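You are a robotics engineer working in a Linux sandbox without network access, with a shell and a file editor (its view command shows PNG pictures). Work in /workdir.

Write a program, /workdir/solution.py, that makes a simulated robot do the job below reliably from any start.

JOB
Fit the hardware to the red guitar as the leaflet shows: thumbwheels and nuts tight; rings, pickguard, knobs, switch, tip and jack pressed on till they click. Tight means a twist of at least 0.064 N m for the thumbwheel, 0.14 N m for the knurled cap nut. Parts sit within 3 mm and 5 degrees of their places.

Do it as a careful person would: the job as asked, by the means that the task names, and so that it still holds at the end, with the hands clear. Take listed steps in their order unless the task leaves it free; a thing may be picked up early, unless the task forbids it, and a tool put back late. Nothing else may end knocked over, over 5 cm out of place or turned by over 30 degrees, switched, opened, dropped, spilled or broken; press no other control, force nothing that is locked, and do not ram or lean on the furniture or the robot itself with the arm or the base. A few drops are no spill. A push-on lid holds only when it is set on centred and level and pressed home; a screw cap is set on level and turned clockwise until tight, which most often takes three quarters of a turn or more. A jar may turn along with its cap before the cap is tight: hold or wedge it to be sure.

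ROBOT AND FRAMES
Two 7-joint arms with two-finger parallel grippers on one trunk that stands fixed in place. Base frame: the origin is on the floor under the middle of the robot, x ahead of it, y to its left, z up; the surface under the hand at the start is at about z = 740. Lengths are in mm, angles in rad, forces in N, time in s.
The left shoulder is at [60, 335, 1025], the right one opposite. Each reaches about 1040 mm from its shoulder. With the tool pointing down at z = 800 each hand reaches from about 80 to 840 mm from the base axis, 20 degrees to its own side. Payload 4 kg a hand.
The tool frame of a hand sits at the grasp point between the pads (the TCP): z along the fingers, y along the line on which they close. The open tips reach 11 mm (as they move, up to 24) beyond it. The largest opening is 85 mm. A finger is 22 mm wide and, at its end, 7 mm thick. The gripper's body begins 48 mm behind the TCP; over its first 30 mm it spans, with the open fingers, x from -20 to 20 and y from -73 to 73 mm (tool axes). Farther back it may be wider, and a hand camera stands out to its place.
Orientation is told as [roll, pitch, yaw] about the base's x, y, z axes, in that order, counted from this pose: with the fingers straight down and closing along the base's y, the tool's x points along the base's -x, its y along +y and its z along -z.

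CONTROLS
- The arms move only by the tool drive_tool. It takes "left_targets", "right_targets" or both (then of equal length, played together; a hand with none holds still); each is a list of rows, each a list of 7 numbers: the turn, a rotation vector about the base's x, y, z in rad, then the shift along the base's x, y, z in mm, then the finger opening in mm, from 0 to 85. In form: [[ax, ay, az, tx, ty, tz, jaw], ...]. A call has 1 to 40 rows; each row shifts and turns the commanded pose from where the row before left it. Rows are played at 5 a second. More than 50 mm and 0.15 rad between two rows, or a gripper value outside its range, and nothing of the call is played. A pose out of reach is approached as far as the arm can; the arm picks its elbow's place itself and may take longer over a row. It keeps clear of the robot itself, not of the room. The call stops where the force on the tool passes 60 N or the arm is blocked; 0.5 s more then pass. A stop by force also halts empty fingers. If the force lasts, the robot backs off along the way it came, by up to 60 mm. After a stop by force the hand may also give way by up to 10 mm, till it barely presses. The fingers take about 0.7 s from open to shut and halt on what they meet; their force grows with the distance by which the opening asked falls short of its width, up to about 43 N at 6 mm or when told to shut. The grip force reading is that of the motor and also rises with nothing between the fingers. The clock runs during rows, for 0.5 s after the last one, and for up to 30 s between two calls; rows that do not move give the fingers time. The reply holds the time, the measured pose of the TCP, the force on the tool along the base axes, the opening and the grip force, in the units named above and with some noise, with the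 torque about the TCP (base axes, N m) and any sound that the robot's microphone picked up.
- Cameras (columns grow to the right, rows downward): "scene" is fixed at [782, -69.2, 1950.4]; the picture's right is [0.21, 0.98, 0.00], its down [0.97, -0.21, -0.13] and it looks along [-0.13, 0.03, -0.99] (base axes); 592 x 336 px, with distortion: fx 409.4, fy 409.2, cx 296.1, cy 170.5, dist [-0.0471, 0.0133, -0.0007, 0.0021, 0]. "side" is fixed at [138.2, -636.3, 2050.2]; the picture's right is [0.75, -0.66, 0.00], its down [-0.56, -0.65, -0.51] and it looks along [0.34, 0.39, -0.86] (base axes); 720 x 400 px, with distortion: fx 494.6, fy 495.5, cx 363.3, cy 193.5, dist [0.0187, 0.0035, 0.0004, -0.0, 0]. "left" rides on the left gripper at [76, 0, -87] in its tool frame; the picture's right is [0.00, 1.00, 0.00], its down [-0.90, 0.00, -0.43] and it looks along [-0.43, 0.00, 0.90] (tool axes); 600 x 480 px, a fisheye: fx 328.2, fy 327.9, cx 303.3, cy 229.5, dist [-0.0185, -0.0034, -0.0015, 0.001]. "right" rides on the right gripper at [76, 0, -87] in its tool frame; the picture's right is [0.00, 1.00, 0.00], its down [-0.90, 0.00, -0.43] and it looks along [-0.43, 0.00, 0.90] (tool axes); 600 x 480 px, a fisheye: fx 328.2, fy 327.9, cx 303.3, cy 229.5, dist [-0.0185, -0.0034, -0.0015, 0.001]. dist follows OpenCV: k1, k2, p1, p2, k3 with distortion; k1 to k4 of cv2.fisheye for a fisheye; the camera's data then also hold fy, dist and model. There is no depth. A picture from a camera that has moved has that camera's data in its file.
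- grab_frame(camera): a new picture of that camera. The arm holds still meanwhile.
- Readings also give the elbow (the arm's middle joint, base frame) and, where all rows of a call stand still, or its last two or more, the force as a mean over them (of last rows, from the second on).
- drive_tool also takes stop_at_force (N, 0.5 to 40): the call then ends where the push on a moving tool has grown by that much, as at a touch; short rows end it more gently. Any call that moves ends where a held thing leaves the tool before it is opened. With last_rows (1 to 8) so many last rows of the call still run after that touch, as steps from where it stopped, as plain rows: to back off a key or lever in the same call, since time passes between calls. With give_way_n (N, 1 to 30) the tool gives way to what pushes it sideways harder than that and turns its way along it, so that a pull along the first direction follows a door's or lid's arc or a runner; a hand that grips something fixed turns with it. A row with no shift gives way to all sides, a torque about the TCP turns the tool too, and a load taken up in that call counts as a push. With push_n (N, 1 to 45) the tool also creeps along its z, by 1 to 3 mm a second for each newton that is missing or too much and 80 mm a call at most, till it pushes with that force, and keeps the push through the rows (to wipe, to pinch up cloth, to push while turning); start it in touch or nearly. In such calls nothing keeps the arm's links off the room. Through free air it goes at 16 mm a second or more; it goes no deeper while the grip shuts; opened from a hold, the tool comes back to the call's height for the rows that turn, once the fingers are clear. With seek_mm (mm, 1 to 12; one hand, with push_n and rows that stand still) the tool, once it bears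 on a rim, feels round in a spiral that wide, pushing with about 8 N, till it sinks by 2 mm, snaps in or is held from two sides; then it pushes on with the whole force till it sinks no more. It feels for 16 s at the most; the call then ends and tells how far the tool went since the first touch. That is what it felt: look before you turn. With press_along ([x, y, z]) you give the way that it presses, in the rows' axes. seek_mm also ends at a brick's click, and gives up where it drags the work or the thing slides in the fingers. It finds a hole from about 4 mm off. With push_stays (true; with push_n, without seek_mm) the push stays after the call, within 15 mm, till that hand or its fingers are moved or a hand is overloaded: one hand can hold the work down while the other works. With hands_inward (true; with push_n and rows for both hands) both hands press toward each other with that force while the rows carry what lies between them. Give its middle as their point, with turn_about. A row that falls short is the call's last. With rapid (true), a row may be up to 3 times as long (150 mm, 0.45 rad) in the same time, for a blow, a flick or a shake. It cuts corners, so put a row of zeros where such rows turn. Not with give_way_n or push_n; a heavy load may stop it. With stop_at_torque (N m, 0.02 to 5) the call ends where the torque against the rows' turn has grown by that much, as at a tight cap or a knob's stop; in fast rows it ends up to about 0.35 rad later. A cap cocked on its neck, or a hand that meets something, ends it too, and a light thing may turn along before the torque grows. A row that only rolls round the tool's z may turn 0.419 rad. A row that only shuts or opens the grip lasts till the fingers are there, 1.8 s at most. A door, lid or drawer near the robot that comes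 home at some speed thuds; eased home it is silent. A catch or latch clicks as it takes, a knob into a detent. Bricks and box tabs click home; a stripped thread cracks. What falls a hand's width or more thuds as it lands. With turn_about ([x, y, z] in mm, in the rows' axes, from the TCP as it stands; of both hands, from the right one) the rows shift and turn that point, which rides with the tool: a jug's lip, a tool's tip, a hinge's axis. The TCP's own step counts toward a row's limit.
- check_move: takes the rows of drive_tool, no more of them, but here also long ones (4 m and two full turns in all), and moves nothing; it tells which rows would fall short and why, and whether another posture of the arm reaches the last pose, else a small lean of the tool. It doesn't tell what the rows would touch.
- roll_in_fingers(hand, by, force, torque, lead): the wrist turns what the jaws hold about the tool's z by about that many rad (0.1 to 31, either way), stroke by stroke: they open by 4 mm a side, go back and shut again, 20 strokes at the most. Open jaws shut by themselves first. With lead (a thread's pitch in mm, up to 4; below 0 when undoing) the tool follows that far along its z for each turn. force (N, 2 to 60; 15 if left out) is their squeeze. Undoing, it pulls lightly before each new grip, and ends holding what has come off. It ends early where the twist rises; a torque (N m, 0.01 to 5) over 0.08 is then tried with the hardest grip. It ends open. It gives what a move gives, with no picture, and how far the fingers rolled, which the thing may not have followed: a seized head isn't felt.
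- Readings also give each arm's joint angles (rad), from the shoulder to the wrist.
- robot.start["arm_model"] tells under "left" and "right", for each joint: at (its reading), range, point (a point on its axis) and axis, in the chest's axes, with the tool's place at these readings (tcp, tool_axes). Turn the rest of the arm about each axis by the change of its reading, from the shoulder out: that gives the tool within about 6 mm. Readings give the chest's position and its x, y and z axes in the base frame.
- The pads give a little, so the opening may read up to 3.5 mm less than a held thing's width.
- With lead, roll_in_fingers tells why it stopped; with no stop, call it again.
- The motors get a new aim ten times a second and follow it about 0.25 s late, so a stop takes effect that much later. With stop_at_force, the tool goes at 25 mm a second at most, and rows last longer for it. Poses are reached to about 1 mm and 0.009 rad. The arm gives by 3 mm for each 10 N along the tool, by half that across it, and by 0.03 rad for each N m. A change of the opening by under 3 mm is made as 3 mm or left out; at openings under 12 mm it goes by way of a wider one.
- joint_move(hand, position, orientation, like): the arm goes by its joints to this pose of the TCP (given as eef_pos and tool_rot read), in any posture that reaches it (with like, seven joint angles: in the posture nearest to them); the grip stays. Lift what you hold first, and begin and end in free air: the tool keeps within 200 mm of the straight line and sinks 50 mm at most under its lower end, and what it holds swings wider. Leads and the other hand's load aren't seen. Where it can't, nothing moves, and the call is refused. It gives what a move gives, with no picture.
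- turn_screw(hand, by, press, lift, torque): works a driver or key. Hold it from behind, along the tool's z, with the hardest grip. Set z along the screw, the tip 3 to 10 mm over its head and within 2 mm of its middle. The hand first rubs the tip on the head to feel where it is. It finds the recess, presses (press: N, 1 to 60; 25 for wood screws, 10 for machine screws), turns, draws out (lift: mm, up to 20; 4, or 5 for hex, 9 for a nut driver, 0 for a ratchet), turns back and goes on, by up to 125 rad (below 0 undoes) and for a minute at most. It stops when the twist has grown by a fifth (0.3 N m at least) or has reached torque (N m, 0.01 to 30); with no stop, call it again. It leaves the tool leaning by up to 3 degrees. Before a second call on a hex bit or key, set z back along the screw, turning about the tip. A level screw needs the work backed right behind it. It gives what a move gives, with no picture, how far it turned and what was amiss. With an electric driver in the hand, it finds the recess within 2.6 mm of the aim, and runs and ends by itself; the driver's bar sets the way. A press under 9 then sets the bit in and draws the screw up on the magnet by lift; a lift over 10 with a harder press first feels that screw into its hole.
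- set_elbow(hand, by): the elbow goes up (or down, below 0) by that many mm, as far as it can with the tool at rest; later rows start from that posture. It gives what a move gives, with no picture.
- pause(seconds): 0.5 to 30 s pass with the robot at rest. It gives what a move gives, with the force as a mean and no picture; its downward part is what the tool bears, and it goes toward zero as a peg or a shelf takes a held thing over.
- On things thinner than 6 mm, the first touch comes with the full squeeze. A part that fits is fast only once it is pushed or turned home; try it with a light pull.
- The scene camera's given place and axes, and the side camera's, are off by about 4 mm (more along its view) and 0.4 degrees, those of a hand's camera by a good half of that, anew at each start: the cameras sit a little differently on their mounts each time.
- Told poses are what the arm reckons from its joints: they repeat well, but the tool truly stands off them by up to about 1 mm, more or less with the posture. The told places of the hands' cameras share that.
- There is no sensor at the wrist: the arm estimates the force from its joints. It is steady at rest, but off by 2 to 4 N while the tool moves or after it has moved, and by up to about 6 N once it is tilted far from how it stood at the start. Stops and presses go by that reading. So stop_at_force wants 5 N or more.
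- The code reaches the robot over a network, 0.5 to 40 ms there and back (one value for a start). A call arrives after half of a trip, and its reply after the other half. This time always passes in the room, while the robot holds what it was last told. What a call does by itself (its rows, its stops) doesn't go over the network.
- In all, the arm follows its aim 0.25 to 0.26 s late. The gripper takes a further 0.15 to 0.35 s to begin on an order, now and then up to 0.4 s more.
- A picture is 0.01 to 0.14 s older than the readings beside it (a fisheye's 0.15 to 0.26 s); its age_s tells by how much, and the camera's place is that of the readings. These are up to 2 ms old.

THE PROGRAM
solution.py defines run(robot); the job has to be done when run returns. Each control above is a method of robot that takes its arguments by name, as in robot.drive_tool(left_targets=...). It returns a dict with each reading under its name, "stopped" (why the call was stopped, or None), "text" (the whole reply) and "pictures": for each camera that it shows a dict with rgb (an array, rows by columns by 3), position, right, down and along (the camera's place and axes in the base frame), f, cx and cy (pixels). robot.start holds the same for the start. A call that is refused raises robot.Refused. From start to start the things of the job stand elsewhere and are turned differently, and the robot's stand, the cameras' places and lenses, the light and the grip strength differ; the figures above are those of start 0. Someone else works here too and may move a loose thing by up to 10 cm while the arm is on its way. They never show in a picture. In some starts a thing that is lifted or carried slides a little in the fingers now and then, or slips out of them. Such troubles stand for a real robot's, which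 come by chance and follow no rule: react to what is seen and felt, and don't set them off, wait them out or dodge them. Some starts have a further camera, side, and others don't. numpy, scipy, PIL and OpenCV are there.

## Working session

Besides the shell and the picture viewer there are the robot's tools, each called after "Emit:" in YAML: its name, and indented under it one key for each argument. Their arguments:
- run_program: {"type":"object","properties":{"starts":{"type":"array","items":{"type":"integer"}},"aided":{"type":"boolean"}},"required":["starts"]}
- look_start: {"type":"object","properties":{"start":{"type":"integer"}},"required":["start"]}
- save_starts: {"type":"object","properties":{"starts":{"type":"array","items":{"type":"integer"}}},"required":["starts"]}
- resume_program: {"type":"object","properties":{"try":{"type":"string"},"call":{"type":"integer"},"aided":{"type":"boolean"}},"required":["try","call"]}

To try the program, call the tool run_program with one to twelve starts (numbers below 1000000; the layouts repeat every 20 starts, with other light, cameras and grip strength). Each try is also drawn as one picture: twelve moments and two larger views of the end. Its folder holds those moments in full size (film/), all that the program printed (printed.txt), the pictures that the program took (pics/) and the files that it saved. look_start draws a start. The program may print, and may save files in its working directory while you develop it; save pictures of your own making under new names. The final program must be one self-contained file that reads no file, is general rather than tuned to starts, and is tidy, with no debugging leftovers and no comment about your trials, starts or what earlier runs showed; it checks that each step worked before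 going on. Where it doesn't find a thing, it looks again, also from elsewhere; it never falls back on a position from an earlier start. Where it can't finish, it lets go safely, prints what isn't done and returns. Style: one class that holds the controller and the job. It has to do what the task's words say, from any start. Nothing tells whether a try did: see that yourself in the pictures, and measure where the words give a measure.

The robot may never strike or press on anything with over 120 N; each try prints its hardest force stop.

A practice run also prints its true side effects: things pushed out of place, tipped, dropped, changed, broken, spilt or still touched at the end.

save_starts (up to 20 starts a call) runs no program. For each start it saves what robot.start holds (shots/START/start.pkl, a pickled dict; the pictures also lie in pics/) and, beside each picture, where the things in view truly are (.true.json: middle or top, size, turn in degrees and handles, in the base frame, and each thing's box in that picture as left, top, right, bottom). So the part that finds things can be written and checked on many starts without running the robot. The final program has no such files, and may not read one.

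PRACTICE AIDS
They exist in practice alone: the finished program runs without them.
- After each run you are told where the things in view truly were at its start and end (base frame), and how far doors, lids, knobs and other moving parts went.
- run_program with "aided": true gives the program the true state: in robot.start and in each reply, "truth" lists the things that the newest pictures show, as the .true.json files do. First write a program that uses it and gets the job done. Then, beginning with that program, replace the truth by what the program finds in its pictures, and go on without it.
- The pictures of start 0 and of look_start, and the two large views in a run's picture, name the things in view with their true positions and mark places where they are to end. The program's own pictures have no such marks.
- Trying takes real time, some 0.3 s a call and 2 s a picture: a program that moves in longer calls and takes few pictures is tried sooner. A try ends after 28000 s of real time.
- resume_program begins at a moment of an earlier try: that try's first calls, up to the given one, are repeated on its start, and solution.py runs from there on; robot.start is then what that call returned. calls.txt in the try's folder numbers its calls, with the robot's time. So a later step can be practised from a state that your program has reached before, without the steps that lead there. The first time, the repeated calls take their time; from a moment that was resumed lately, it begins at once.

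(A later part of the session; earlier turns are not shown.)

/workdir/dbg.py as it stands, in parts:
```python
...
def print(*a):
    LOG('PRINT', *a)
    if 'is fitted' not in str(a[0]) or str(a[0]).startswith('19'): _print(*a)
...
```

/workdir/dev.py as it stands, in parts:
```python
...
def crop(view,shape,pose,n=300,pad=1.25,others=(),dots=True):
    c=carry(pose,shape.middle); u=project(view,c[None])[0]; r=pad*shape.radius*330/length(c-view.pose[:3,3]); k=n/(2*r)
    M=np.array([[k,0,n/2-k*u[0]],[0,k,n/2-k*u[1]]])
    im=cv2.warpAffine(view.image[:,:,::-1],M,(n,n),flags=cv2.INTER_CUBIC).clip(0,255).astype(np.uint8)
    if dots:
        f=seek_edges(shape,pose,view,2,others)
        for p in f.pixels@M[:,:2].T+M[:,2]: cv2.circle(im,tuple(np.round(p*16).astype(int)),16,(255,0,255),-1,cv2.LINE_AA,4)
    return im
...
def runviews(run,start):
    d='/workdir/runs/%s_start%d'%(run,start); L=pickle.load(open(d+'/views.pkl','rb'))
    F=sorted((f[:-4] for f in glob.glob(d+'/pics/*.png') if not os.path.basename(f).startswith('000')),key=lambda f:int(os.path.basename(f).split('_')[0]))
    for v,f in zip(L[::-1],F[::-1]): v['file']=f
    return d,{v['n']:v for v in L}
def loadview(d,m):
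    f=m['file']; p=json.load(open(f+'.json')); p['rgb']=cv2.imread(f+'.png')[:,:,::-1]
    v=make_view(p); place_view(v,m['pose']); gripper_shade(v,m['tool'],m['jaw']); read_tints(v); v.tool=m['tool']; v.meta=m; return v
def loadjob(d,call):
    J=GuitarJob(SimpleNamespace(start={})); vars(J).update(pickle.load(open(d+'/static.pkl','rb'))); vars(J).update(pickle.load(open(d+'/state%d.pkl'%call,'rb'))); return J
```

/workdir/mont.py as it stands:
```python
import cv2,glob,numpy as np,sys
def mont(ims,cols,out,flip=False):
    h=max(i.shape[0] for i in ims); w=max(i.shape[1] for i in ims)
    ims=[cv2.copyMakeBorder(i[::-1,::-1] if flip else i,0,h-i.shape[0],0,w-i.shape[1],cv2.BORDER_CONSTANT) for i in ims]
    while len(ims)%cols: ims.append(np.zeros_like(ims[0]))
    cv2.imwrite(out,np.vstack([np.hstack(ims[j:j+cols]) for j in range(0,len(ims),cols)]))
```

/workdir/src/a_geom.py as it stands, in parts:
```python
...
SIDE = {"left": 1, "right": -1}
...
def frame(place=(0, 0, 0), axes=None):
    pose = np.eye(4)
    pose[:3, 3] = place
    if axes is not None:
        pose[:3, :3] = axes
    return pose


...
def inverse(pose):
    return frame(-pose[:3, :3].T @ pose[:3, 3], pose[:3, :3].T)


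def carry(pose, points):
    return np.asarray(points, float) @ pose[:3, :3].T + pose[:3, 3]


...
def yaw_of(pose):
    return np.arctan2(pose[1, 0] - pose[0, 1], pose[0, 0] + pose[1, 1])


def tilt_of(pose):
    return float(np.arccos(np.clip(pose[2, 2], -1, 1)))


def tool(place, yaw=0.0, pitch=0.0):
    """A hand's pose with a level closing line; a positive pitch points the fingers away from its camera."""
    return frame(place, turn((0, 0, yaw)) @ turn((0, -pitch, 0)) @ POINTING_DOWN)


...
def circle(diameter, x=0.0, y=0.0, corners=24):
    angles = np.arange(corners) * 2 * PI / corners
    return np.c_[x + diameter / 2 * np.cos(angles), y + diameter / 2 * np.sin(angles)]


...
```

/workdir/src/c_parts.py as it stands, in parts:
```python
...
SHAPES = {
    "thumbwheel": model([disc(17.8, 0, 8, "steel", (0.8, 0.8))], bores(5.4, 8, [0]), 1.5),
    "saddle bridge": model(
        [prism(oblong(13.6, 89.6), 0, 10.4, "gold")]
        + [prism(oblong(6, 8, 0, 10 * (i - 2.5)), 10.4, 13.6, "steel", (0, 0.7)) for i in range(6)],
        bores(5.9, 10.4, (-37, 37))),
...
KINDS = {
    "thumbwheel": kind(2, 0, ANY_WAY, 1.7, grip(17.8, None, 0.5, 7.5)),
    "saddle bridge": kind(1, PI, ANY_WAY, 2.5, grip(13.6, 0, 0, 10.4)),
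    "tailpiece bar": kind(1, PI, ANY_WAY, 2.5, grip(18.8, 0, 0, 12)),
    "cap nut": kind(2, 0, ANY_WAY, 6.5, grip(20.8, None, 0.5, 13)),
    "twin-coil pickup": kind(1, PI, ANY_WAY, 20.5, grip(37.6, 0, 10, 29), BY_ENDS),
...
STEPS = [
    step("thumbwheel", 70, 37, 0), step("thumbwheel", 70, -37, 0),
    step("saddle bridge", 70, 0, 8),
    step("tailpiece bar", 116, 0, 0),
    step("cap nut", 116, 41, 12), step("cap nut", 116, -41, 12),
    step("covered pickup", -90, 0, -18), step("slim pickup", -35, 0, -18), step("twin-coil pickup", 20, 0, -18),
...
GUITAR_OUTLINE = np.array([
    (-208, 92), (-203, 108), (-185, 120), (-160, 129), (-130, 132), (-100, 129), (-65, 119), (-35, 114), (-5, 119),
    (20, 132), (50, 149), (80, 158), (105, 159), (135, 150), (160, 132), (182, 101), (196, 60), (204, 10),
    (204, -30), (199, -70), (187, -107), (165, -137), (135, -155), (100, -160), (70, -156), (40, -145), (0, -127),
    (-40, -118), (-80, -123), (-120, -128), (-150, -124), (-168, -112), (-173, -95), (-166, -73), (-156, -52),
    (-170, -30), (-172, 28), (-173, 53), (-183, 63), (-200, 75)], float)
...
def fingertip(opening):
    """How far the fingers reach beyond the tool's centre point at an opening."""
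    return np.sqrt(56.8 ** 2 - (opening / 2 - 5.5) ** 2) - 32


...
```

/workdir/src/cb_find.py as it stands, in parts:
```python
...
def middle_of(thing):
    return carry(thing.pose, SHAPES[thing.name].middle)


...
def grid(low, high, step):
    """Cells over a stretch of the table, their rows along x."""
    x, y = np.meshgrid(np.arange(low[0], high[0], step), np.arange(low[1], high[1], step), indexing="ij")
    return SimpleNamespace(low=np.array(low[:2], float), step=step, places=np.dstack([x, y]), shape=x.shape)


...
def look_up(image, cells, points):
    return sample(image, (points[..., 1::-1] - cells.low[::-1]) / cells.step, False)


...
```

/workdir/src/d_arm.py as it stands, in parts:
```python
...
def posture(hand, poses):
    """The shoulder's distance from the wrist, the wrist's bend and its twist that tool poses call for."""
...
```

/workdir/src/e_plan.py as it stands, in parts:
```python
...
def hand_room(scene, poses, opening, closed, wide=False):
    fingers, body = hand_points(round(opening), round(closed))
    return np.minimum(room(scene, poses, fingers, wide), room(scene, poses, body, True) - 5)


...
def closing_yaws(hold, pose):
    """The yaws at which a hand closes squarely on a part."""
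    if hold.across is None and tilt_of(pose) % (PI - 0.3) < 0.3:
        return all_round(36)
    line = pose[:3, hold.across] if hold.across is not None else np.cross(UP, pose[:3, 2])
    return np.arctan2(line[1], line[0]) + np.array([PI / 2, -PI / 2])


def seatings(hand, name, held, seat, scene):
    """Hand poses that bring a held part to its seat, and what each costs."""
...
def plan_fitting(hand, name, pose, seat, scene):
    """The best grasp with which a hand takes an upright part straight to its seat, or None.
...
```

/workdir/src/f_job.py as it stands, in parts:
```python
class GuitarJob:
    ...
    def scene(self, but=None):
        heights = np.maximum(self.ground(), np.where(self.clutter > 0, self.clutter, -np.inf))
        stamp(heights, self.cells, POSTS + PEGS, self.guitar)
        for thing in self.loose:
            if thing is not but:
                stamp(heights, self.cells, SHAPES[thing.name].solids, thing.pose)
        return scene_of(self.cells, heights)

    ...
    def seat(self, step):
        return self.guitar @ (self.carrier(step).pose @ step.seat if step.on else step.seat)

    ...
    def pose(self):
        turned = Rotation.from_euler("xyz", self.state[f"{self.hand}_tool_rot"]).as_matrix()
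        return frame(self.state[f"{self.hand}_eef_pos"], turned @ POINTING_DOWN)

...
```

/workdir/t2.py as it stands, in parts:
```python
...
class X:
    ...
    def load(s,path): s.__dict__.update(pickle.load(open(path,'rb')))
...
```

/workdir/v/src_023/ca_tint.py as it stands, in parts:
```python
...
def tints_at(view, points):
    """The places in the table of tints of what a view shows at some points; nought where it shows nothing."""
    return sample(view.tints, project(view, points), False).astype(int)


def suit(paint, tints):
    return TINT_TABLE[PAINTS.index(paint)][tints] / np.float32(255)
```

```bash
cd /workdir && cat lg.sh; cat r11.py; python r11.py 029 2>&1 | cut -c1-200 | head -60; ls runs/029_start100/*.pkl
```

```text
#!/bin/bash
# lg.sh run start step [lines]
awk -v s="STEP $3 " 'index($0,"== STEP"){p=index($0,s)>0} p' /workdir/runs/$1_start$2/dbg.txt | cut -c1-${5:-190} | head -${4:-60}
import re,sys,glob
for d in sorted(glob.glob('runs/%s_start*'%sys.argv[1])):
    L=open(d+'/dbg.txt').read().split('\n')
    for i,l in enumerate(L):
        if ' DROP ' in l or 'slipped out' in l:
            out=[]; 
            for m in L[i+1:]:
                if 'is fitted' in m: out.append('OK'); break
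                if 'Not done' in m: out.append('FAIL'); break
                if ' inspect' in m and len(out)<4:
                    r=re.search(r'-> (.*?) \[(.*?)\] y\S+ t(\d+) s(\S+)',m); out.append('z%.0f t%s s%s'%(float(r[2].split()[2]),r[3],r[4]) if r else 'none')
                if ' search' in m and len(out)<4: out.append('S'+m.split()[-1])
            g=re.findall(r'\[(.*?)\]',l)
            print(d[-3:],l.split()[0],(re.search(r'DROP (.*?) \[',l) or re.search(r'The (.*?):',l))[1][:14],[round(float(x)) for x in g[1].split()[:2]] if g else 'REAL',' '.join(out))
100 126 saddle bridge [135, -42] S3 z791 t0 s0.33 OK
100 224 cap nut [365, 39] S3 z755 t0 s0.36 OK
100 283 cap nut [198, -36] S3 z750 t90 s0.12 z758 t90 s0.28 z755 t0 s0.44 OK
100 435 twin-coil pick [20, -7] S3 z810 t0 s0.55 z755 t0 s0.52 z755 t0 s0.47 FAIL
101 59 thumbwheel [258, 15] S3 z752 t0 s0.21 OK
101 400 pickup ring [20, 1] S3 S14 S14 S14 FAIL
102 58 thumbwheel [197, 44] S3 z752 t0 s0.26 OK
102 230 cap nut [117, 41] S3 z791 t0 s0.19 OK
102 284 cap nut [115, -40] S3 z791 t0 s0.14 OK
102 379 slim pickup [-62, 8] S3 z793 t90 s0.16 z755 t0 s0.45 OK
102 443 twin-coil pick [-164, -52] S3 z755 t0 s0.54 OK
102 488 pickup ring [-307, 2] S3 z752 t0 s0.27 z752 t0 s0.30 z752 t0 s0.28 FAIL
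103 93 thumbwheel [193, -93] S3 z752 t0 s0.20 OK
103 148 saddle bridge [320, -7] S3 z755 t0 s0.54 z755 t0 s0.41 OK
103 434 twin-coil pick [-33, -8] S3 z780 t0 s0.08 z788 t90 s0.14 z773 t5 s0.23 FAIL
104 56 thumbwheel [92, 22] S3 z788 t0 s0.27 OK
104 143 saddle bridge [70, 1] S3 z791 t0 s0.35 OK
104 349 slim pickup [-35, 0] S3 z805 t90 s0.13 z806 t90 s0.05 z749 t90 s0.31 OK
104 796 control knob [184, -16] S3 z748 t180 s0.15 z759 t90 s0.49 z757 t0 s0.58 OK
104 903 control knob [233, -72] S3 z757 t0 s0.62 OK
104 958 jack [206, -5] S3 z753 t70 s0.14 z762 t0 s0.63 OK
104 1034 switch [172, -187] S3 z757 t67 s0.36 z760 t0 s0.49 OK
105 59 thumbwheel [272, -49] S3 z752 t0 s0.23 OK
105 117 thumbwheel [90, -18] S3 z788 t0 s0.27 OK
105 310 covered pickup [-163, 26] S3 z764 t67 s0.16 z763 t0 s0.42 OK
105 373 slim pickup [-61, -4] S3 z807 t16 s0.15 z763 t0 s0.85 OK
105 461 pickup ring [-168, 8] S3 z744 t0 s0.48 z744 t0 s0.48 z744 t0 s0.44 FAIL
106 169 tailpiece bar [169, 11] S3 z748 t0 s0.25 z748 t0 s0.18 z748 t0 s0.18 FAIL
107 533 pickup ring [-385, -2] S3 z752 t0 s0.54 OK
107 661 control plate [-7, -69] S3 S14 z815 t0 s0.24 OK
107 742 control knob [40, -115] S3 z795 t16 s0.22 z749 t0 s0.58 OK
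107 854 control knob [290, -60] S3 z757 t0 s0.51 OK
112 125 saddle bridge [124, 2] S3 z791 t0 s0.30 OK
112 199 cap nut [142, 31] S3 z791 t0 s0.25 S3 z791 t0 s0.25 OK
112 217 cap nut REAL S3 z791 t0 s0.25 OK
113 127 thumbwheel [203, -25] S3 z749 t90 s0.12 z757 t90 s0.18 z752 t0 s0.32 OK
113 340 tailpiece bar [132, 21] S3 z792 t0 s0.37 OK
113 421 cap nut [207, 25] S3 z747 t0 s0.24 S3 z747 t0 s0.21 OK
113 444 cap nut REAL S3 z747 t0 s0.21 OK
113 498 covered pickup [-195, -20] S3 z763 t90 s0.16 z763 t90 s0.17 z763 t90 s0.16 OK
113 814 pickup ring [-202, -7] S3 S14 S14 S14 FAIL
114 59 thumbwheel REAL S3 z752 t0 s0.21 OK
119 125 saddle bridge [98, -16] S3 z801 t163 s0.20 z804 t17 s0.22 z747 t0 s0.45 OK
119 223 cap nut [224, 49] S3 z755 t0 s0.32 OK
119 283 cap nut [116, -40] S3 z791 t0 s0.17 z755 t0 s0.29 OK
119 410 twin-coil pick [-480, -133] S3 S14 z786 t90 s0.18 z774 t5 s0.21 FAIL
runs/029_start100/state111.pkl
runs/029_start100/state157.pkl
runs/029_start100/state207.pkl
runs/029_start100/state266.pkl
runs/029_start100/state372.pkl
runs/029_start100/state398.pkl
runs/029_start100/state422.pkl
runs/029_start100/state43.pkl
runs/029_start100/state77.pkl
runs/029_start100/state917.pkl
runs/029_start100/static.pkl
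runs/029_start100/views.pkl
```

```bash
cd /workdir && grep -n "" runs/029_start100/dbg.txt | awk -F'[: ]' '$2>=380' | cut -c1-220 | head -70
```

```text
160:383 1210    width 38.10 held [0.2 0.0 43.9]
161:388 1218    load slid 0.10 0.60 [0.1 -0.0 -0.1] [-0.0 0.3 -0.2]
162:388 1218    guitar 0.58 [-0.3 1.4 0.0]
163:390 1219    load slid 0.11 0.63 [0.1 -0.1 -0.0] [0.1 0.4 -0.2]
164:390 1219    guitar 0.61 [0.1 -0.3 -0.1]
165:393 1225    push 6  [-89.8 1.1 -17.6] [-1.2, -2.0, 3.6]
166:398 1231    guitar 0.55 [0.1 0.1 0.0]
167:398 1231    confirm 0.74 [-0.5 -0.6 -0.8] 0.01
168:398 1231 PRINT 7 of 19: the covered pickup is fitted
169:398 1231 == STEP 8 slim pickup cpu 37.67
170:402 1241  inspect slim pickup [532.7 260.7 763.7] y126 t0 s0.83 -> slim pickup [533.2 260.6 763.1] y126 t0 s0.86 [8.4 8.2 8.1 8.8 0.2] ['slim  t180 y-2 0.34']
171:402 1241  pick left pitch -11.46 cost 0.90 open 31.60 to seat q3 -0.14
172:407 1249    width 17.90 held [-4.4 -0.0 45.4]
173:412 1256    load slid 0.36 0.83 [0.3 0.1 0.1] [-0.2 0.6 -0.1]
174:412 1256    guitar 0.55 [0.3 0.2 -0.6]
175:414 1257    load slid 0.29 0.81 [0.3 0.0 0.1] [-0.2 0.4 -0.0]
176:414 1257    guitar 0.55 [-0.1 0.1 -0.4]
177:417 1264    push 6  [-34.5 1.0 -16.8] [-3.2, -0.4, 5.7]
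178:422 1270    guitar 0.55 [0.2 0.0 0.4]
179:422 1270    confirm 0.81 [-0.6 -0.6 0.4] 0.01
180:422 1270 PRINT 8 of 19: the slim pickup is fitted
181:422 1270 == STEP 9 twin-coil pickup cpu 38.86
182:427 1280  inspect twin-coil pickup [651.8 370.7 761.8] y52 t0 s0.64 -> twin-coil pickup [652.3 370.1 763.1] y52 t0 s0.56 [6.1 7.9 7.7 8.8 8.4] ['twin- t180 y-158 0.22']
183:427 1280  pick left pitch -11.46 cost 1.02 open 51.60 to seat q3 -0.03
184:432 1290    width 38.10 held [-3.5 -0.0 45.1]
185:435 1296  DROP twin-coil pickup [669.8 -75.6 854.6] [20.4 -6.8 71.5]
186:435 1296 PRINT The twin-coil pickup: dropped on purpose
187:442 1305  search twin-coil pickup 3
188:442 1305    truth [([672.0, -15.0, 811.0], 0)]
189:442 1305    new twin-coil pickup [675.6 -76.5 794.4] y92 t10 s0.15
190:442 1305    new twin-coil pickup [671.9 -13.8 810.0] y83 t0 s0.77
191:442 1305    new twin-coil pickup [567.1 -141.1 803.6] y-178 t82 s0.10
192:449 1315  inspect twin-coil pickup [671.9 -13.8 810.0] y83 t0 s0.77 -> twin-coil pickup [672.3 -13.7 810.2] y83 t0 s0.55 [6.1 7.8 7.5 8.7 0.0] ['twin- t179 y-54 0.20']
193:449 1315  pick right pitch -15.00 cost 0.45 open 51.60 to [485.8 -6.8 740.0] q3 -0.69
194:455 1329    width 38.10 held [-5.9 -0.0 31.7]
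195:460 1336    load slid 0.56 0.75 [0.4 -0.0 -0.4] [-0.4 0.7 0.1]
196:464 1342    set down twin-coil pickup [486.5 -6.6 755.1] y-165 t0 s1.00
197:470 1355  inspect twin-coil pickup [486.5 -6.6 755.1] y-165 t0 s1.00 -> twin-coil pickup [486.9 -6.6 755.1] y-165 t0 s0.52 [5.1 7.9 8.3 9.1 2.7] ['twin- t179 y-75 0.20']
198:470 1355  pick right pitch 7.50 cost 0.27 open 51.60 to [505.8 -6.8 740.0] q3 -0.11
199:476 1363    width 38.10 held [2.4 0.0 31.9]
200:481 1368    load slid 0.24 0.77 [-0.2 -0.2 0.1] [0.3 0.0 0.0]
201:484 1374    set down twin-coil pickup [506.1 -6.9 755.1] y-180 t0 s1.00
202:490 1386  inspect twin-coil pickup [506.1 -6.9 755.1] y-180 t0 s1.00 -> twin-coil pickup [506.3 -6.6 755.1] y-180 t0 s0.47 [4.8 8.0 7.8 9.4 2.0] ['twin- t179 y121 0.18']
203:490 1386  pick right pitch -7.50 cost 0.45 open 51.60 to [505.8 -6.8 740.0] q3 -0.09
204:496 1394    width 38.10 held [-2.3 -0.0 32.7]
205:501 1399    load slid 0.36 0.75 [0.1 0.1 0.3] [-0.3 0.1 0.0]
206:505 1406    set down twin-coil pickup [506.5 -6.5 755.1] y-180 t0 s1.00
207:511 1418  inspect twin-coil pickup [506.5 -6.5 755.1] y-180 t0 s1.00 -> twin-coil pickup [505.7 -6.8 755.1] y-180 t0 s0.48 [5.0 7.9 7.7 9.3 1.9] ['twin- t179 y83 0.19']
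208:511 1418  pick right pitch -7.50 cost 0.27 open 51.60 to [505.8 -6.8 740.0] q3 -0.08
209:517 1427    width 38.10 held [-2.1 0.0 31.9]
210:522 1431    load slid 0.40 0.75 [-0.2 0.2 0.3] [-0.4 0.3 0.1]
211:525 1437    set down twin-coil pickup [506.9 -7.2 755.1] y180 t0 s1.00
212:531 1450  inspect twin-coil pickup [506.9 -7.2 755.1] y180 t0 s1.00 -> twin-coil pickup [507.0 -7.4 755.1] y180 t0 s0.43 [4.5 7.9 7.6 9.4 3.0] ['twin- t179 y-64 0.18']
213:531 1450  pick right pitch -7.50 cost 0.45 open 51.60 to [505.8 -6.8 740.0] q3 -0.13
214:537 1458    width 38.10 held [-3.1 -0.0 33.7]
215:542 1462    load slid 0.30 0.74 [0.1 0.1 0.2] [-0.3 0.1 0.2]
216:545 1468    set down twin-coil pickup [506.6 -6.4 755.1] y180 t0 s1.00
217:551 1481  inspect twin-coil pickup [506.6 -6.4 755.1] y180 t0 s1.00 -> twin-coil pickup [506.7 -6.3 755.1] y180 t0 s0.47 [4.9 7.9 7.8 9.3 3.5] ['twin- t179 y33 0.19']
218:551 1481  pick right pitch -7.50 cost 0.45 open 51.60 to [505.8 -6.8 740.0] q3 -0.14
219:557 1490    width 38.10 held [-2.4 0.0 34.1]
220:562 1494    load slid 0.30 0.76 [-0.1 0.1 0.3] [-0.1 0.2 0.0]
221:566 1501    set down twin-coil pickup [506.3 -6.6 755.1] y180 t0 s1.00
222:572 1513  inspect twin-coil pickup [506.3 -6.6 755.1] y180 t0 s1.00 -> twin-coil pickup [506.2 -7.2 755.1] y180 t0 s0.48 [5.0 8.0 7.7 9.4 2.1] ['twin- t179 y83 0.18']
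223:572 1513  pick right pitch -7.50 cost 0.45 open 51.60 to [505.8 -6.8 740.0] q3 -0.13
224:578 1522    width 38.10 held [-2.5 -0.0 33.7]
225:583 1526    load slid 0.26 0.75 [0.1 0.1 0.2] [-0.2 0.1 -0.0]
226:586 1533    set down twin-coil pickup [505.8 -6.5 755.1] y180 t0 s1.00
227:592 1545  inspect twin-coil pickup [505.8 -6.5 755.1] y180 t0 s1.00 -> twin-coil pickup [506.0 -6.6 755.1] y180 t0 s0.46 [4.6 8.0 7.8 9.4 1.4] ['twin- t180 y21 0.17']
228:592 1545  pick right pitch -7.50 cost 0.45 open 51.60 to [505.8 -6.8 740.0] q3 -0.17
229:598 1554    width 38.10 held [-2.9 0.0 34.1]
```

```bash
cd /workdir && cat > u1.py <<'E'
from dev import *
d='/workdir/runs/029_start100'
J=loadjob(d,917)
print(J.guitar[:3,3],np.degrees(yaw_of(J.guitar)))
th=[t for t in J.loose if t.name=='twin-coil pickup']
for t in th: print(t.name,middle_of(t),np.degrees(yaw_of(t.pose)),t.sure)
t=th[-1]; step=STEPS[8]; sc=J.scene(t); seat=J.seat(step)
print(seat[:3,3])
for h in SIDE:
    print(h,plan_fitting(h,t.name,None,seat,sc),plan_fitting(h,t.name,t.pose,seat,sc))
    hold=KINDS[t.name].grips[0]
    for pitch in (0,-.2,.2,-.35,.35):
        rise = KINDS[t.name].tips + 6 * abs(np.sin(pitch)) + 5 * (1 - np.cos(pitch))
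        for yaw in closing_yaws(hold,np.eye(4)):
            inward = tool(np.r_[hold.middle[:2], rise], yaw, pitch) @ frame((0, 0, -fingertip(hold.width)))
            P,c=seatings(h,t.name,inverse(inward),seat,sc)
            print('  ',pitch,round(yaw,2),c.round(2),[np.round(x,2) for x in posture(h,P)],hand_room(sc,P+frame((0,0,4))-np.eye(4),45,38).round(1))
E
python u1.py
```

```text
[675.99491199 -55.05890917 783.0594184 ] -88.4655056351348
twin-coil pickup [675.63756028 -76.45324548 794.44191142] 92.1126345476875 0.14649665779436843
twin-coil pickup [ 567.13910285 -141.10246164  803.58685416] -178.4267618560046 0.09734183955756484
twin-coil pickup [506.06146662  -5.80339706 755.1       ] 179.6977773464288 1.0
[676.51141493 -75.06571244 765.07439554]
left None None
   0 1.57 [inf inf] [array([746.45, 746.45]), array([1.7, 1.7]), array([0.61, 3.75])] [-14.8 -14.8]
   0 -1.57 [inf inf] [array([746.45, 746.45]), array([1.7, 1.7]), array([3.75, 0.61])] [-14.8 -14.8]
   -0.2 1.57 [inf inf] [array([800.4 , 693.19]), array([1.85, 1.27]), array([0.59, 4.1 ])] [-14.7 -14.7]
   -0.2 -1.57 [inf inf] [array([693.19, 800.4 ]), array([1.27, 1.85]), array([4.1 , 0.59])] [-14.7 -14.7]
   0.2 1.57 [inf inf] [array([693.19, 800.4 ]), array([1.27, 1.85]), array([0.95, 3.73])] [-14.7 -14.7]
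   0.2 -1.57 [inf inf] [array([800.4 , 693.19]), array([1.85, 1.27]), array([3.73, 0.95])] [-14.7 -14.7]
   -0.35 1.57 [inf inf] [array([839.86, 654.98]), array([1.96, 1.09]), array([0.58, 4.33])] [-14.5 -14.5]
   -0.35 -1.57 [inf inf] [array([654.98, 839.86]), array([1.09, 1.96]), array([4.33, 0.58])] [-14.5 -14.5]
   0.35 1.57 [inf inf] [array([654.98, 839.86]), array([1.09, 1.96]), array([1.19, 3.72])] [-14.5 -14.5]
   0.35 -1.57 [inf inf] [array([839.86, 654.98]), array([1.96, 1.09]), array([3.72, 1.19])] [-14.5 -14.5]
right None None
   0 1.57 [inf inf] [array([675.99, 675.99]), array([1.34, 1.34]), array([0.66, 3.8 ])] [-14.8 -14.8]
   0 -1.57 [inf inf] [array([675.99, 675.99]), array([1.34, 1.34]), array([3.8 , 0.66])] [-14.8 -14.8]
   -0.2 1.57 [inf inf] [array([736.74, 614.75]), array([1.88, 1.03]), array([0.35, 4.04])] [-14.7 -14.7]
   -0.2 -1.57 [inf inf] [array([614.75, 736.74]), array([1.03, 1.88]), array([4.04, 0.35])] [-14.7 -14.7]
   0.2 1.57 [inf inf] [array([614.75, 736.74]), array([1.03, 1.88]), array([0.9, 3.5])] [-14.7 -14.7]
   0.2 -1.57 [inf inf] [array([736.74, 614.75]), array([1.88, 1.03]), array([3.5, 0.9])] [-14.7 -14.7]
   -0.35 1.57 [inf inf] [array([780.52, 569.79]), array([2.  , 0.86]), array([0.35, 4.29])] [-14.5 -14.5]
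   -0.35 -1.57 [inf inf] [array([569.79, 780.52]), array([0.86, 2.  ]), array([4.29, 0.35])] [-14.5 -14.5]
   0.35 1.57 [inf inf] [array([569.79, 780.52]), array([0.86, 2.  ]), array([1.15, 3.49])] [-14.5 -14.5]
   0.35 -1.57 [inf inf] [array([780.52, 569.79]), array([2.  , 0.86]), array([3.49, 1.15])] [-14.5 -14.5]
```

```bash
cd /workdir && for d in runs/022_start* runs/023_start* runs/029_start*; do grep -H -E "slipped|left the tool|has slid" $d/dbg.txt | cut -c1-170 | sed 's/runs\///; s/\/dbg.txt//' | head -4; done | head -70; ls runs | tr '\n' ' ' | cut -c1-1500; df -h /workdir | tail -1
```

```text
022_start20:745 1768 PRINT The switch tip: it has slid in the fingers
022_start20:773 1810 PRINT The switch tip: it has slid in the fingers
022_start20:801 1852 PRINT The switch tip: it has slid in the fingers
022_start20:829 1894 PRINT The switch tip: it has slid in the fingers
022_start22:236 573    stopped stopped in row 4 (right hand): the held thing left the tool; the commanded pose is now the measured one
022_start22:236 574 PRINT The cap nut: it slipped out of the fingers
022_start23:178 454    stopped stopped in row 1 (right hand): the held thing left the tool; the commanded pose is now the measured one
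022_start23:178 455 PRINT The cap nut: it slipped out of the fingers
022_start23:807 1797 PRINT The switch tip: it has slid in the fingers
022_start24:637 1550    stopped stopped in row 4 (right hand): the held thing left the tool; the commanded pose is now the measured one
022_start24:637 1552 PRINT The jack: it slipped out of the fingers
022_start26:692 1623 PRINT The switch tip: it has slid in the fingers
022_start26:722 1666 PRINT The switch tip: it has slid in the fingers
022_start27:410 1229    stopped stopped in row 4 (left hand): the held thing left the tool; the commanded pose is now the measured one
022_start27:411 1233 PRINT The pickup ring: it slipped out of the fingers
022_start29:650 1581    stopped stopped in row 10 (right hand): the held thing left the tool; the commanded pose is now the measured one
022_start29:650 1584 PRINT The switch: it slipped out of the fingers
022_start29:750 1764 PRINT The switch tip: it has slid in the fingers
022_start30:715 1726 PRINT The switch tip: it has slid in the fingers
022_start34:731 1716 PRINT The switch tip: it has slid in the fingers
022_start34:759 1757 PRINT The switch tip: it has slid in the fingers
022_start34:787 1797 PRINT The switch tip: it has slid in the fingers
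022_start34:815 1840 PRINT The switch tip: it has slid in the fingers
023_start40:309 851 PRINT The cap nut: it has slid in the fingers
023_start47:84 141 PRINT The thumbwheel: it has slid in the fingers
023_start47:114 186 PRINT The thumbwheel: it has slid in the fingers
023_start47:288 656 PRINT The cap nut: it has slid in the fingers
023_start47:316 699 PRINT The cap nut: it has slid in the fingers
023_start49:59 91 PRINT The thumbwheel: it has slid in the fingers
023_start49:88 142 PRINT The thumbwheel: it has slid in the fingers
023_start49:119 195 PRINT The thumbwheel: it has slid in the fingers
023_start51:59 92 PRINT The thumbwheel: it has slid in the fingers
023_start51:87 134 PRINT The thumbwheel: it has slid in the fingers
023_start51:115 176 PRINT The thumbwheel: it has slid in the fingers
023_start51:177 360 PRINT The thumbwheel: it has slid in the fingers
023_start52:285 1029 PRINT The covered pickup: it has slid in the fingers
023_start52:333 1105 PRINT The slim pickup: it has slid in the fingers
023_start52:573 1488    stopped stopped in row 1 (right hand): the held thing left the tool; the commanded pose is now the measured one
023_start52:573 1488 PRINT The control knob: it slipped out of the fingers
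023_start53:61 94 PRINT The thumbwheel: it has slid in the fingers
023_start53:125 294 PRINT The thumbwheel: it has slid in the fingers
023_start53:157 361 PRINT The thumbwheel: it has slid in the fingers
023_start53:189 427 PRINT The thumbwheel: it has slid in the fingers
023_start54:58 89 PRINT The thumbwheel: it has slid in the fingers
023_start54:121 274 PRINT The thumbwheel: it has slid in the fingers
023_start54:235 545 PRINT The cap nut: it has slid in the fingers
023_start54:324 866 PRINT The cap nut: it has slid in the fingers
023_start55:182 464 PRINT The cap nut: it has slid in the fingers
023_start55:210 506 PRINT The cap nut: it has slid in the fingers
023_start55:239 546 PRINT The cap nut: it has slid in the fingers
023_start55:267 585 PRINT The cap nut: it has slid in the fingers
023_start56:202 508 PRINT The cap nut: it has slid in the fingers
023_start56:231 549 PRINT The cap nut: it has slid in the fingers
023_start56:324 1039    stopped stopped in row 10 (left hand): the held thing left the tool; the commanded pose is now the measured one
023_start56:324 1042 PRINT The covered pickup: it slipped out of the fingers
023_start57:95 246 PRINT The thumbwheel: it has slid in the fingers
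023_start57:209 514 PRINT The cap nut: it has slid in the fingers
023_start57:238 555 PRINT The cap nut: it has slid in the fingers
023_start57:267 596 PRINT The cap nut: it has slid in the fingers
023_start58:60 91 PRINT The thumbwheel: it has slid in the fingers
023_start58:90 134 PRINT The thumbwheel: it has slid in the fingers
023_start58:118 174 PRINT The thumbwheel: it has slid in the fingers
023_start58:291 614 PRINT The cap nut: it has slid in the fingers
023_start59:377 1026 PRINT The cap nut: it has slid in the fingers
023_start59:467 1370    stopped stopped in row 6 (left hand): the held thing left the tool; the commanded pose is now the measured one
023_start59:467 1372 PRINT The slim pickup: it slipped out of the fingers
023_start59:768 1847    stopped stopped in row 2 (right hand): the held thing left the tool; the commanded pose is now the measured one
029_start103:170 473 PRINT The saddle bridge: it has slid in the fingers
029_start107:346 1115 PRINT The covered pickup: it has slid in the fingers
029_start107:369 1154 PRINT The covered pickup: it has slid in the fingers
002_start5 003_start0 004_start0 005_start0 006_start13 007_start13 008_start13 009_start13 010_start13 011_start13 012_start13 013_start13 014_start13 015_start13 016_start13 017_start13 018_start20 018_start21 018_start22 018_start23 018_start24 018_start25 018_start26 018_start27 018_start28 018_start29 019_start30 019_start31 019_start32 019_start33 019_start34 019_start35 019_start36 019_start37 019_start38 019_start39 020_start20 021_start20 021_start33 022_start20 022_start21 022_start22 022_start23 022_start24 022_start25 022_start26 022_start27 022_start28 022_start29 022_start30 022_start34 023_start40 023_start47 023_start49 023_start51 023_start52 023_start53 023_start54 023_start55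 023_start56 023_start57 023_start58 023_start59 024_start19 025_start59 026_start53 026_start59 027_start59 027_start8 028_start49 029_start100 029_start101 029_start102 029_start103 029_start104 029_start105 029_start106 029_start107 029_start112 029_start113 029_start114 029_start119 
/dev/vda        252G  6.2G   75G   8% /
```

```bash
cd /workdir && for d in runs/022_start* runs/023_start* runs/029_start*; do grep -H -B1 -A0 -E "left the tool" $d/dbg.txt | cut -c1-130 | sed 's/runs\///; s/\/dbg.txt//' | grep -v '^--'; done | head -40; head -3 runs/022_start22/calls.txt; grep -E "^ *23[3-7]\b" runs/022_start22/calls.txt | cut -c1-200
```

```text
022_start22-235 573    width 20.50 held [-0.4 0.0 31.5]
022_start22:236 573    stopped stopped in row 4 (right hand): the held thing left the tool; the commanded pose is now
022_start23-175 452    width 20.60 held [-7.8 0.0 24.9]
022_start23:178 454    stopped stopped in row 1 (right hand): the held thing left the tool; the commanded pose is now
022_start24-634 1548    width 16.50 held [-0.2 0.0 44.1]
022_start24:637 1550    stopped stopped in row 4 (right hand): the held thing left the tool; the commanded pose is no
022_start27-409 1229    width 46.80 held [-0.2 -0.0 23.4]
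022_start27:410 1229    stopped stopped in row 4 (left hand): the held thing left the tool; the commanded pose is now
022_start29-647 1579    width 15.60 held [-4.5 0.0 46.0]
022_start29:650 1581    stopped stopped in row 10 (right hand): the held thing left the tool; the commanded pose is n
023_start52-569 1482    width 21.60 held [-0.2 0.0 29.5]
023_start52:573 1488    stopped stopped in row 1 (right hand): the held thing left the tool; the commanded pose is no
023_start54-348 902    width 20.50 held [-0.5 0.0 30.6]
023_start54:351 904    stopped stopped in row 7 (right hand): the held thing left the tool; the commanded pose is now
023_start56-321 1037    width 37.90 held [0.0 0.0 43.4]
023_start56:324 1039    stopped stopped in row 10 (left hand): the held thing left the tool; the commanded pose is no
023_start56-413 1194    width 37.90 held [0.8 0.0 43.7]
023_start56:416 1196    stopped stopped in row 4 (left hand): the held thing left the tool; the commanded pose is now
023_start56:416 1197 PRINT The twin-coil pickup: the arm stopped in row 4 (left hand): the held thing left the tool; 
023_start56-455 1285    width 37.90 held [-0.6 0.0 44.4]
023_start56:457 1286    stopped stopped in row 1 (right hand): the held thing left the tool; the commanded pose is no
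023_start56:457 1287 PRINT The twin-coil pickup: the arm stopped in row 1 (right hand): the held thing left the tool;
023_start58-651 1522    width 50.00 held [-5.5 7.8 24.7]
023_start58:654 1524    stopped stopped in row 7 (left hand): the held thing left the tool; the commanded pose is now
023_start58:654 1526 PRINT The pickguard: the arm stopped in row 7 (left hand): the held thing left the tool; the com
023_start58-812 1768    width 21.60 held [0.4 0.0 30.2]
023_start58:814 1770    stopped stopped in row 3 (right hand): the held thing left the tool; the commanded pose is no
023_start58-953 1991    width 34.00 held [-4.0 0.0 35.9]
023_start58:955 1992    stopped stopped in row 2 (right hand): the held thing left the tool; the commanded pose is no
023_start59-464 1368    width 18.00 held [-0.7 -0.0 45.4]
023_start59:467 1370    stopped stopped in row 6 (left hand): the held thing left the tool; the commanded pose is now
023_start59-766 1845    width 15.60 held [-0.1 0.0 44.0]
023_start59:768 1847    stopped stopped in row 2 (right hand): the held thing left the tool; the commanded pose is no
029_start112-215 538    width 20.80 held [-0.1 0.0 30.9]
029_start112:217 540    stopped stopped in row 1 (right hand): the held thing left the tool; the commanded pose is no
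029_start113-442 1087    width 20.70 held [0.2 0.0 31.3]
029_start113:444 1088    stopped stopped in row 3 (right hand): the held thing left the tool; the commanded pose is n
029_start113-811 2005    width 46.80 held [-0.1 -0.0 23.9]
029_start113:814 2008    stopped stopped in row 6 (left hand): the held thing left the tool; the commanded pose is no
029_start114-56 94    width 17.90 held [-0.2 -0.0 25.9]
1 2.0 s drive_tool
2 3.5 s drive_tool
3 3.5 s grab_frame
233 568.3 s drive_tool
234 570.8 s drive_tool
235 572.6 s drive_tool
236 573.9 s drive_tool
237 574.7 s drive_tool
```

```bash
cd /workdir && cat > u2.py <<'E'
from dev import *
import sys,re
def last_state(d): return max(int(re.search(r'state(\d+)',f)[1]) for f in glob.glob(d+'/state*.pkl'))
out=[]
for s,name in ((114,'thumbwheel'),(105,'pickup ring'),(106,'tailpiece bar'),(113,'pickup ring'),(112,'cap nut'),(102,'pickup ring')):
    d='/workdir/runs/029_start%d'%s
    J=loadjob(d,last_state(d))
    t=[t for t in J.loose if t.name==name][-1]
    sc=J.scene(t); m=middle_of(t)
    print(s,name,m.round(1),carry(inverse(J.guitar),m).round(1),np.degrees(tilt_of(t.pose)).round(),t.sure)
    G=grid(m[:2]-90,m[:2]+90,0.6); P=np.dstack([G.places,np.zeros(G.shape)])
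    h=look_up(np.maximum(sc.heights,735),sc.cells,P)
    im=cv2.applyColorMap(np.clip((h-735)*3,0,255).astype(np.uint8),cv2.COLORMAP_VIRIDIS)
    for p in carry(t.pose,SHAPES[name].skin): 
        u=(p[:2]-G.low)/0.6; cv2.circle(im,(int(u[1]),int(u[0])),1,(0,0,255),-1)
    _,V=runviews('029',s)
    ns=sorted(V)[-2:]
    row=[im]+[crop(loadview(d,V[n]),SHAPES[name],t.pose,300,max(1.4,45/SHAPES[name].radius)) for n in ns]
    out.append(np.hstack(row))
cv2.imwrite('v/a.png',np.vstack([np.hstack(out[i:i+2]) for i in (0,2,4)]))
E
python u2.py
```

```text
114 thumbwheel [ 656.5 -273.6  744. ] [214.   10.2 -39.7] 0.0 0.08785625916822583
105 pickup ring [592.7 253.1 743.8] [-210.7    9.9  -39.1] 0.0 0.4914923528610469
106 tailpiece bar [ 647.7 -269.1  748.3] [218.8  18.9 -35.5] 0.0 0.19053681854055451Traceback (most recent call last):
  File "/workdir/u2.py", line 8, in <module>
    t=[t for t in J.loose if t.name==name][-1]
      ~~~~~~~~~~~~~~~~~~~~~~~~~~~~~~~~~~~~^^^^
IndexError: list index out of range
```

View /workdir/v/a.png

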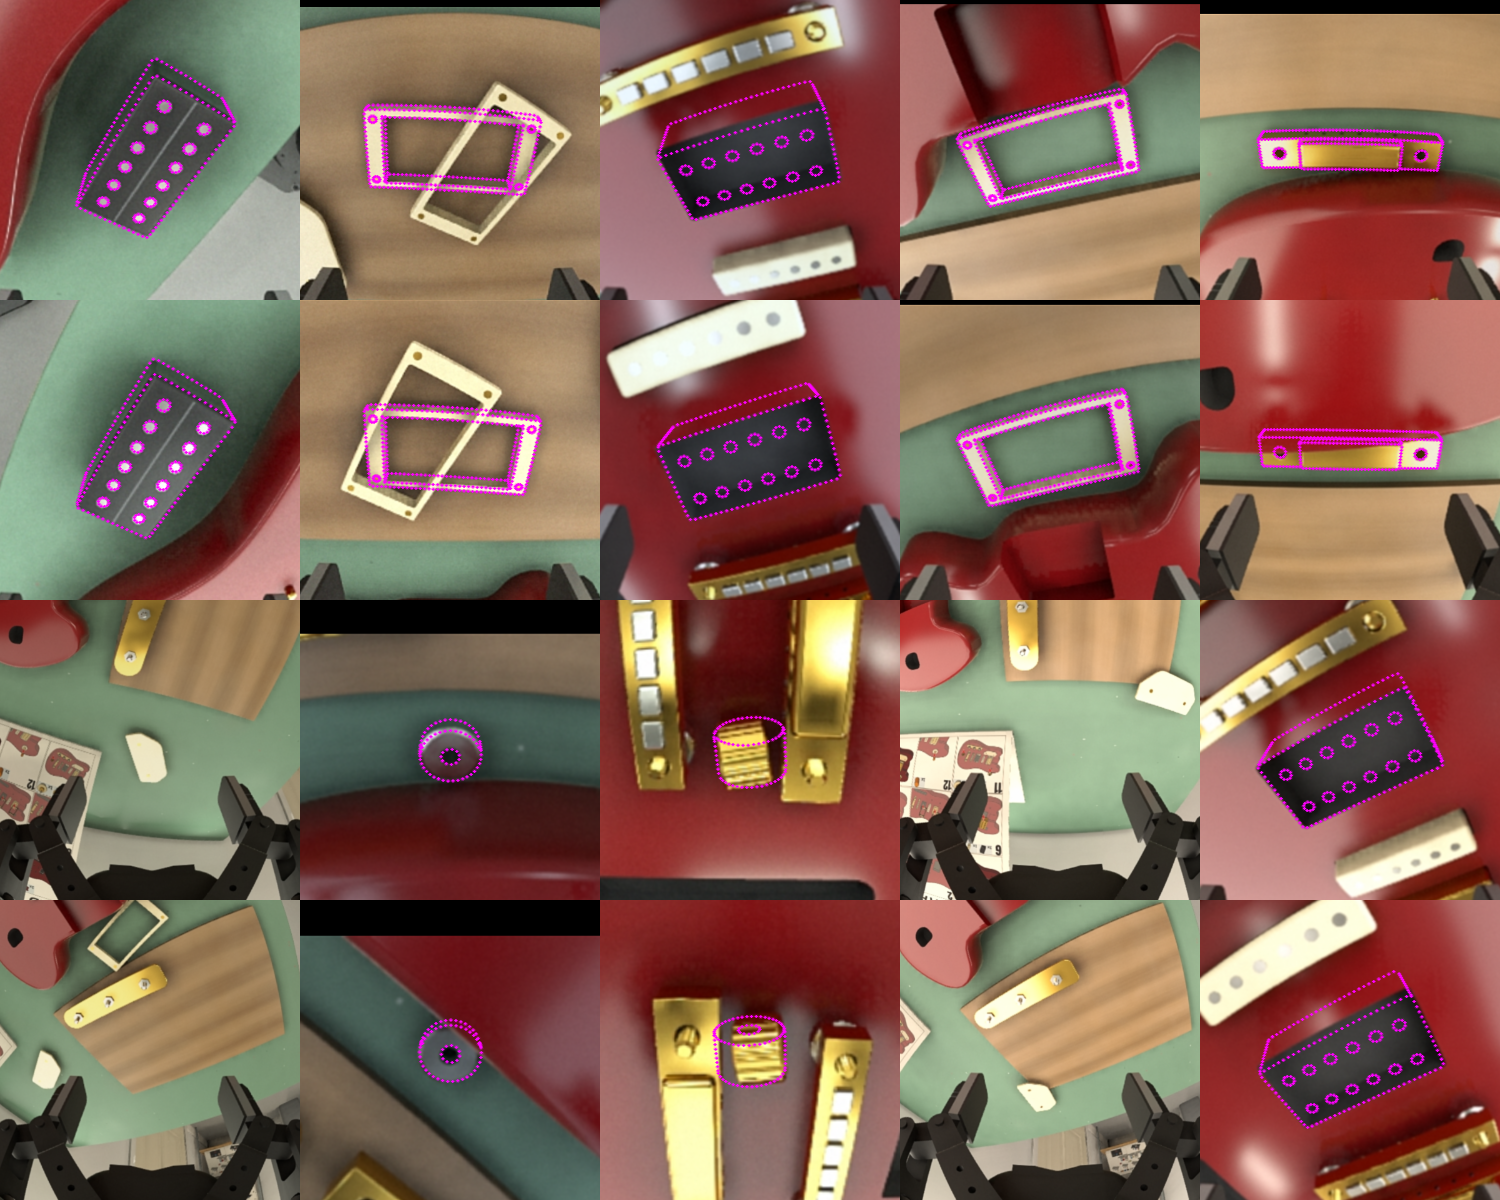

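```bash
cd /workdir && cat > u3.py <<'E'
from dev import *
G=grid((-230,-180),(230,180),1.0)
Z=(-40,-22,-4)
acc={z:[] for z in Z}
for s in (100,101,102,104,105,107):
    d,V=runviews('029',s)
    ns=[n for n in sorted(V) if V[n]['guitar'] is not None]
    lo={z:np.zeros(G.shape) for z in Z}; cnt={z:np.zeros(G.shape) for z in Z}
    for n in ns[::2]:
        v=loadview(d,V[n]); g=V[n]['guitar']
        for z in Z:
            P=carry(g,np.dstack([G.places,np.full(G.shape,z)]).reshape(-1,3))
            to=P-v.pose[:3,3]; t=tints_at(v,P)*(np.linalg.norm(to,axis=1)<330)
            bg=(suit('table',t)+suit('wood',t))>0.8
            lo[z]+=((t>0)&bg).reshape(G.shape); cnt[z]+=(t>0).reshape(G.shape)
    for z in Z: acc[z].append(lo[z]/np.maximum(cnt[z],1))
pickle.dump(acc,open('v/hull.pkl','wb'))
ims=[]
for z in Z:
    m=np.mean(acc[z],0)
    im=cv2.resize(cv2.applyColorMap((np.sqrt(m)*400).clip(0,255).astype(np.uint8),cv2.COLORMAP_VIRIDIS),None,fx=1.6,fy=1.6)
    cv2.polylines(im,[np.round((GUITAR_OUTLINE-G.low)[:,::-1]*1.6).astype(np.int32)],True,(0,0,255),1)
    ims.append(im)
cv2.imwrite('v/a.png',np.hstack(ims))
E
time python u3.py
```

```text
real	0m59.478s
user	1m55.545s
sys	0m0.872s
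```

View /workdir/v/a.png

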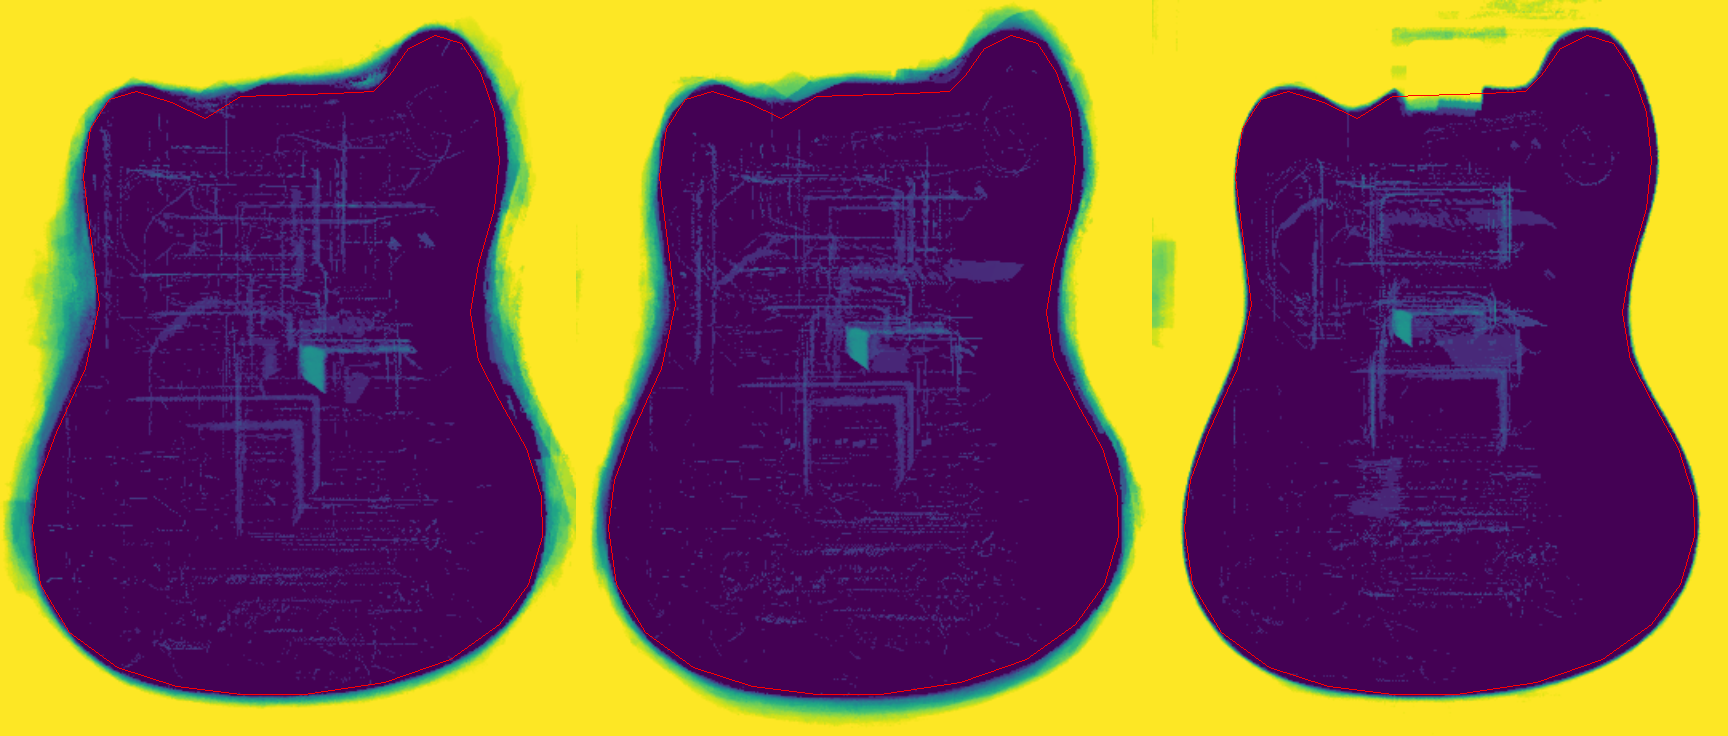

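```bash
cd /workdir && cat > u4.py <<'E'
from dev import *
G=grid((-230,-180),(230,180),1.0)
acc=pickle.load(open('v/hull.pkl','rb'))
m=np.mean(acc[-4],0)
b=(m<0.35).astype(np.uint8)
c=max(cv2.findContours(b,cv2.RETR_EXTERNAL,cv2.CHAIN_APPROX_NONE)[0],key=len)
p=cv2.approxPolyDP(c,1.25,True)[:,0,::-1]+G.low
print(len(p),[tuple(int(x) for x in q) for q in p])
d=[cv2.pointPolygonTest(GUITAR_OUTLINE.astype(np.float32),tuple(q),True) for q in p]; print(np.round(d,1))
E
python u4.py
```

```text
65 [(-211, 105), (-213, 98), (-213, 85), (-210, 76), (-200, 66), (-188, 62), (-181, 57), (-177, 52), (-176, 47), (-177, 27), (-169, 25), (-168, 14), (-170, 11), (-170, -8), (-168, -20), (-175, -30), (-166, -44), (-163, -55), (-165, -63), (-176, -82), (-179, -91), (-175, -107), (-169, -114), (-160, -120), (-144, -126), (-125, -129), (-101, -129), (-73, -124), (-45, -122), (-24, -124), (-5, -130), (56, -155), (83, -161), (109, -162), (139, -156), (153, -149), (170, -137), (186, -117), (195, -99), (198, -97), (205, -70), (205, -51), (208, -30), (208, 8), (206, 13), (207, 20), (203, 47), (204, 51), (190, 94), (178, 117), (162, 137), (137, 153), (121, 159), (103, 162), (74, 160), (53, 153), (6, 127), (-9, 121), (-30, 118), (-47, 118), (-64, 121), (-111, 135), (-147, 135), (-181, 126), (-204, 113)]
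[-6.7 -6.6 -7.5 -8.6 -7.4 -3.7 -2.8 -3.5 -3.2 -5.   2.9  3.5  1.4  0.8
  2.3 -5.  -4.1 -5.  -3.4 -6.8 -6.9 -5.3 -2.2 -2.2 -1.2 -1.7 -3.3 -1.9
 -3.3 -2.3 -4.  -3.9 -3.2 -3.3 -2.9 -4.1 -4.  -5.1 -5.1 -7.4 -6.  -3.6
 -4.  -4.  -2.4 -4.5 -4.9 -6.5 -5.3 -6.  -5.2 -3.6 -4.6 -3.1 -3.6 -3.
 -2.  -2.6 -3.1 -2.  -2.1 -4.9 -4.7 -4.3 -4.7]
```

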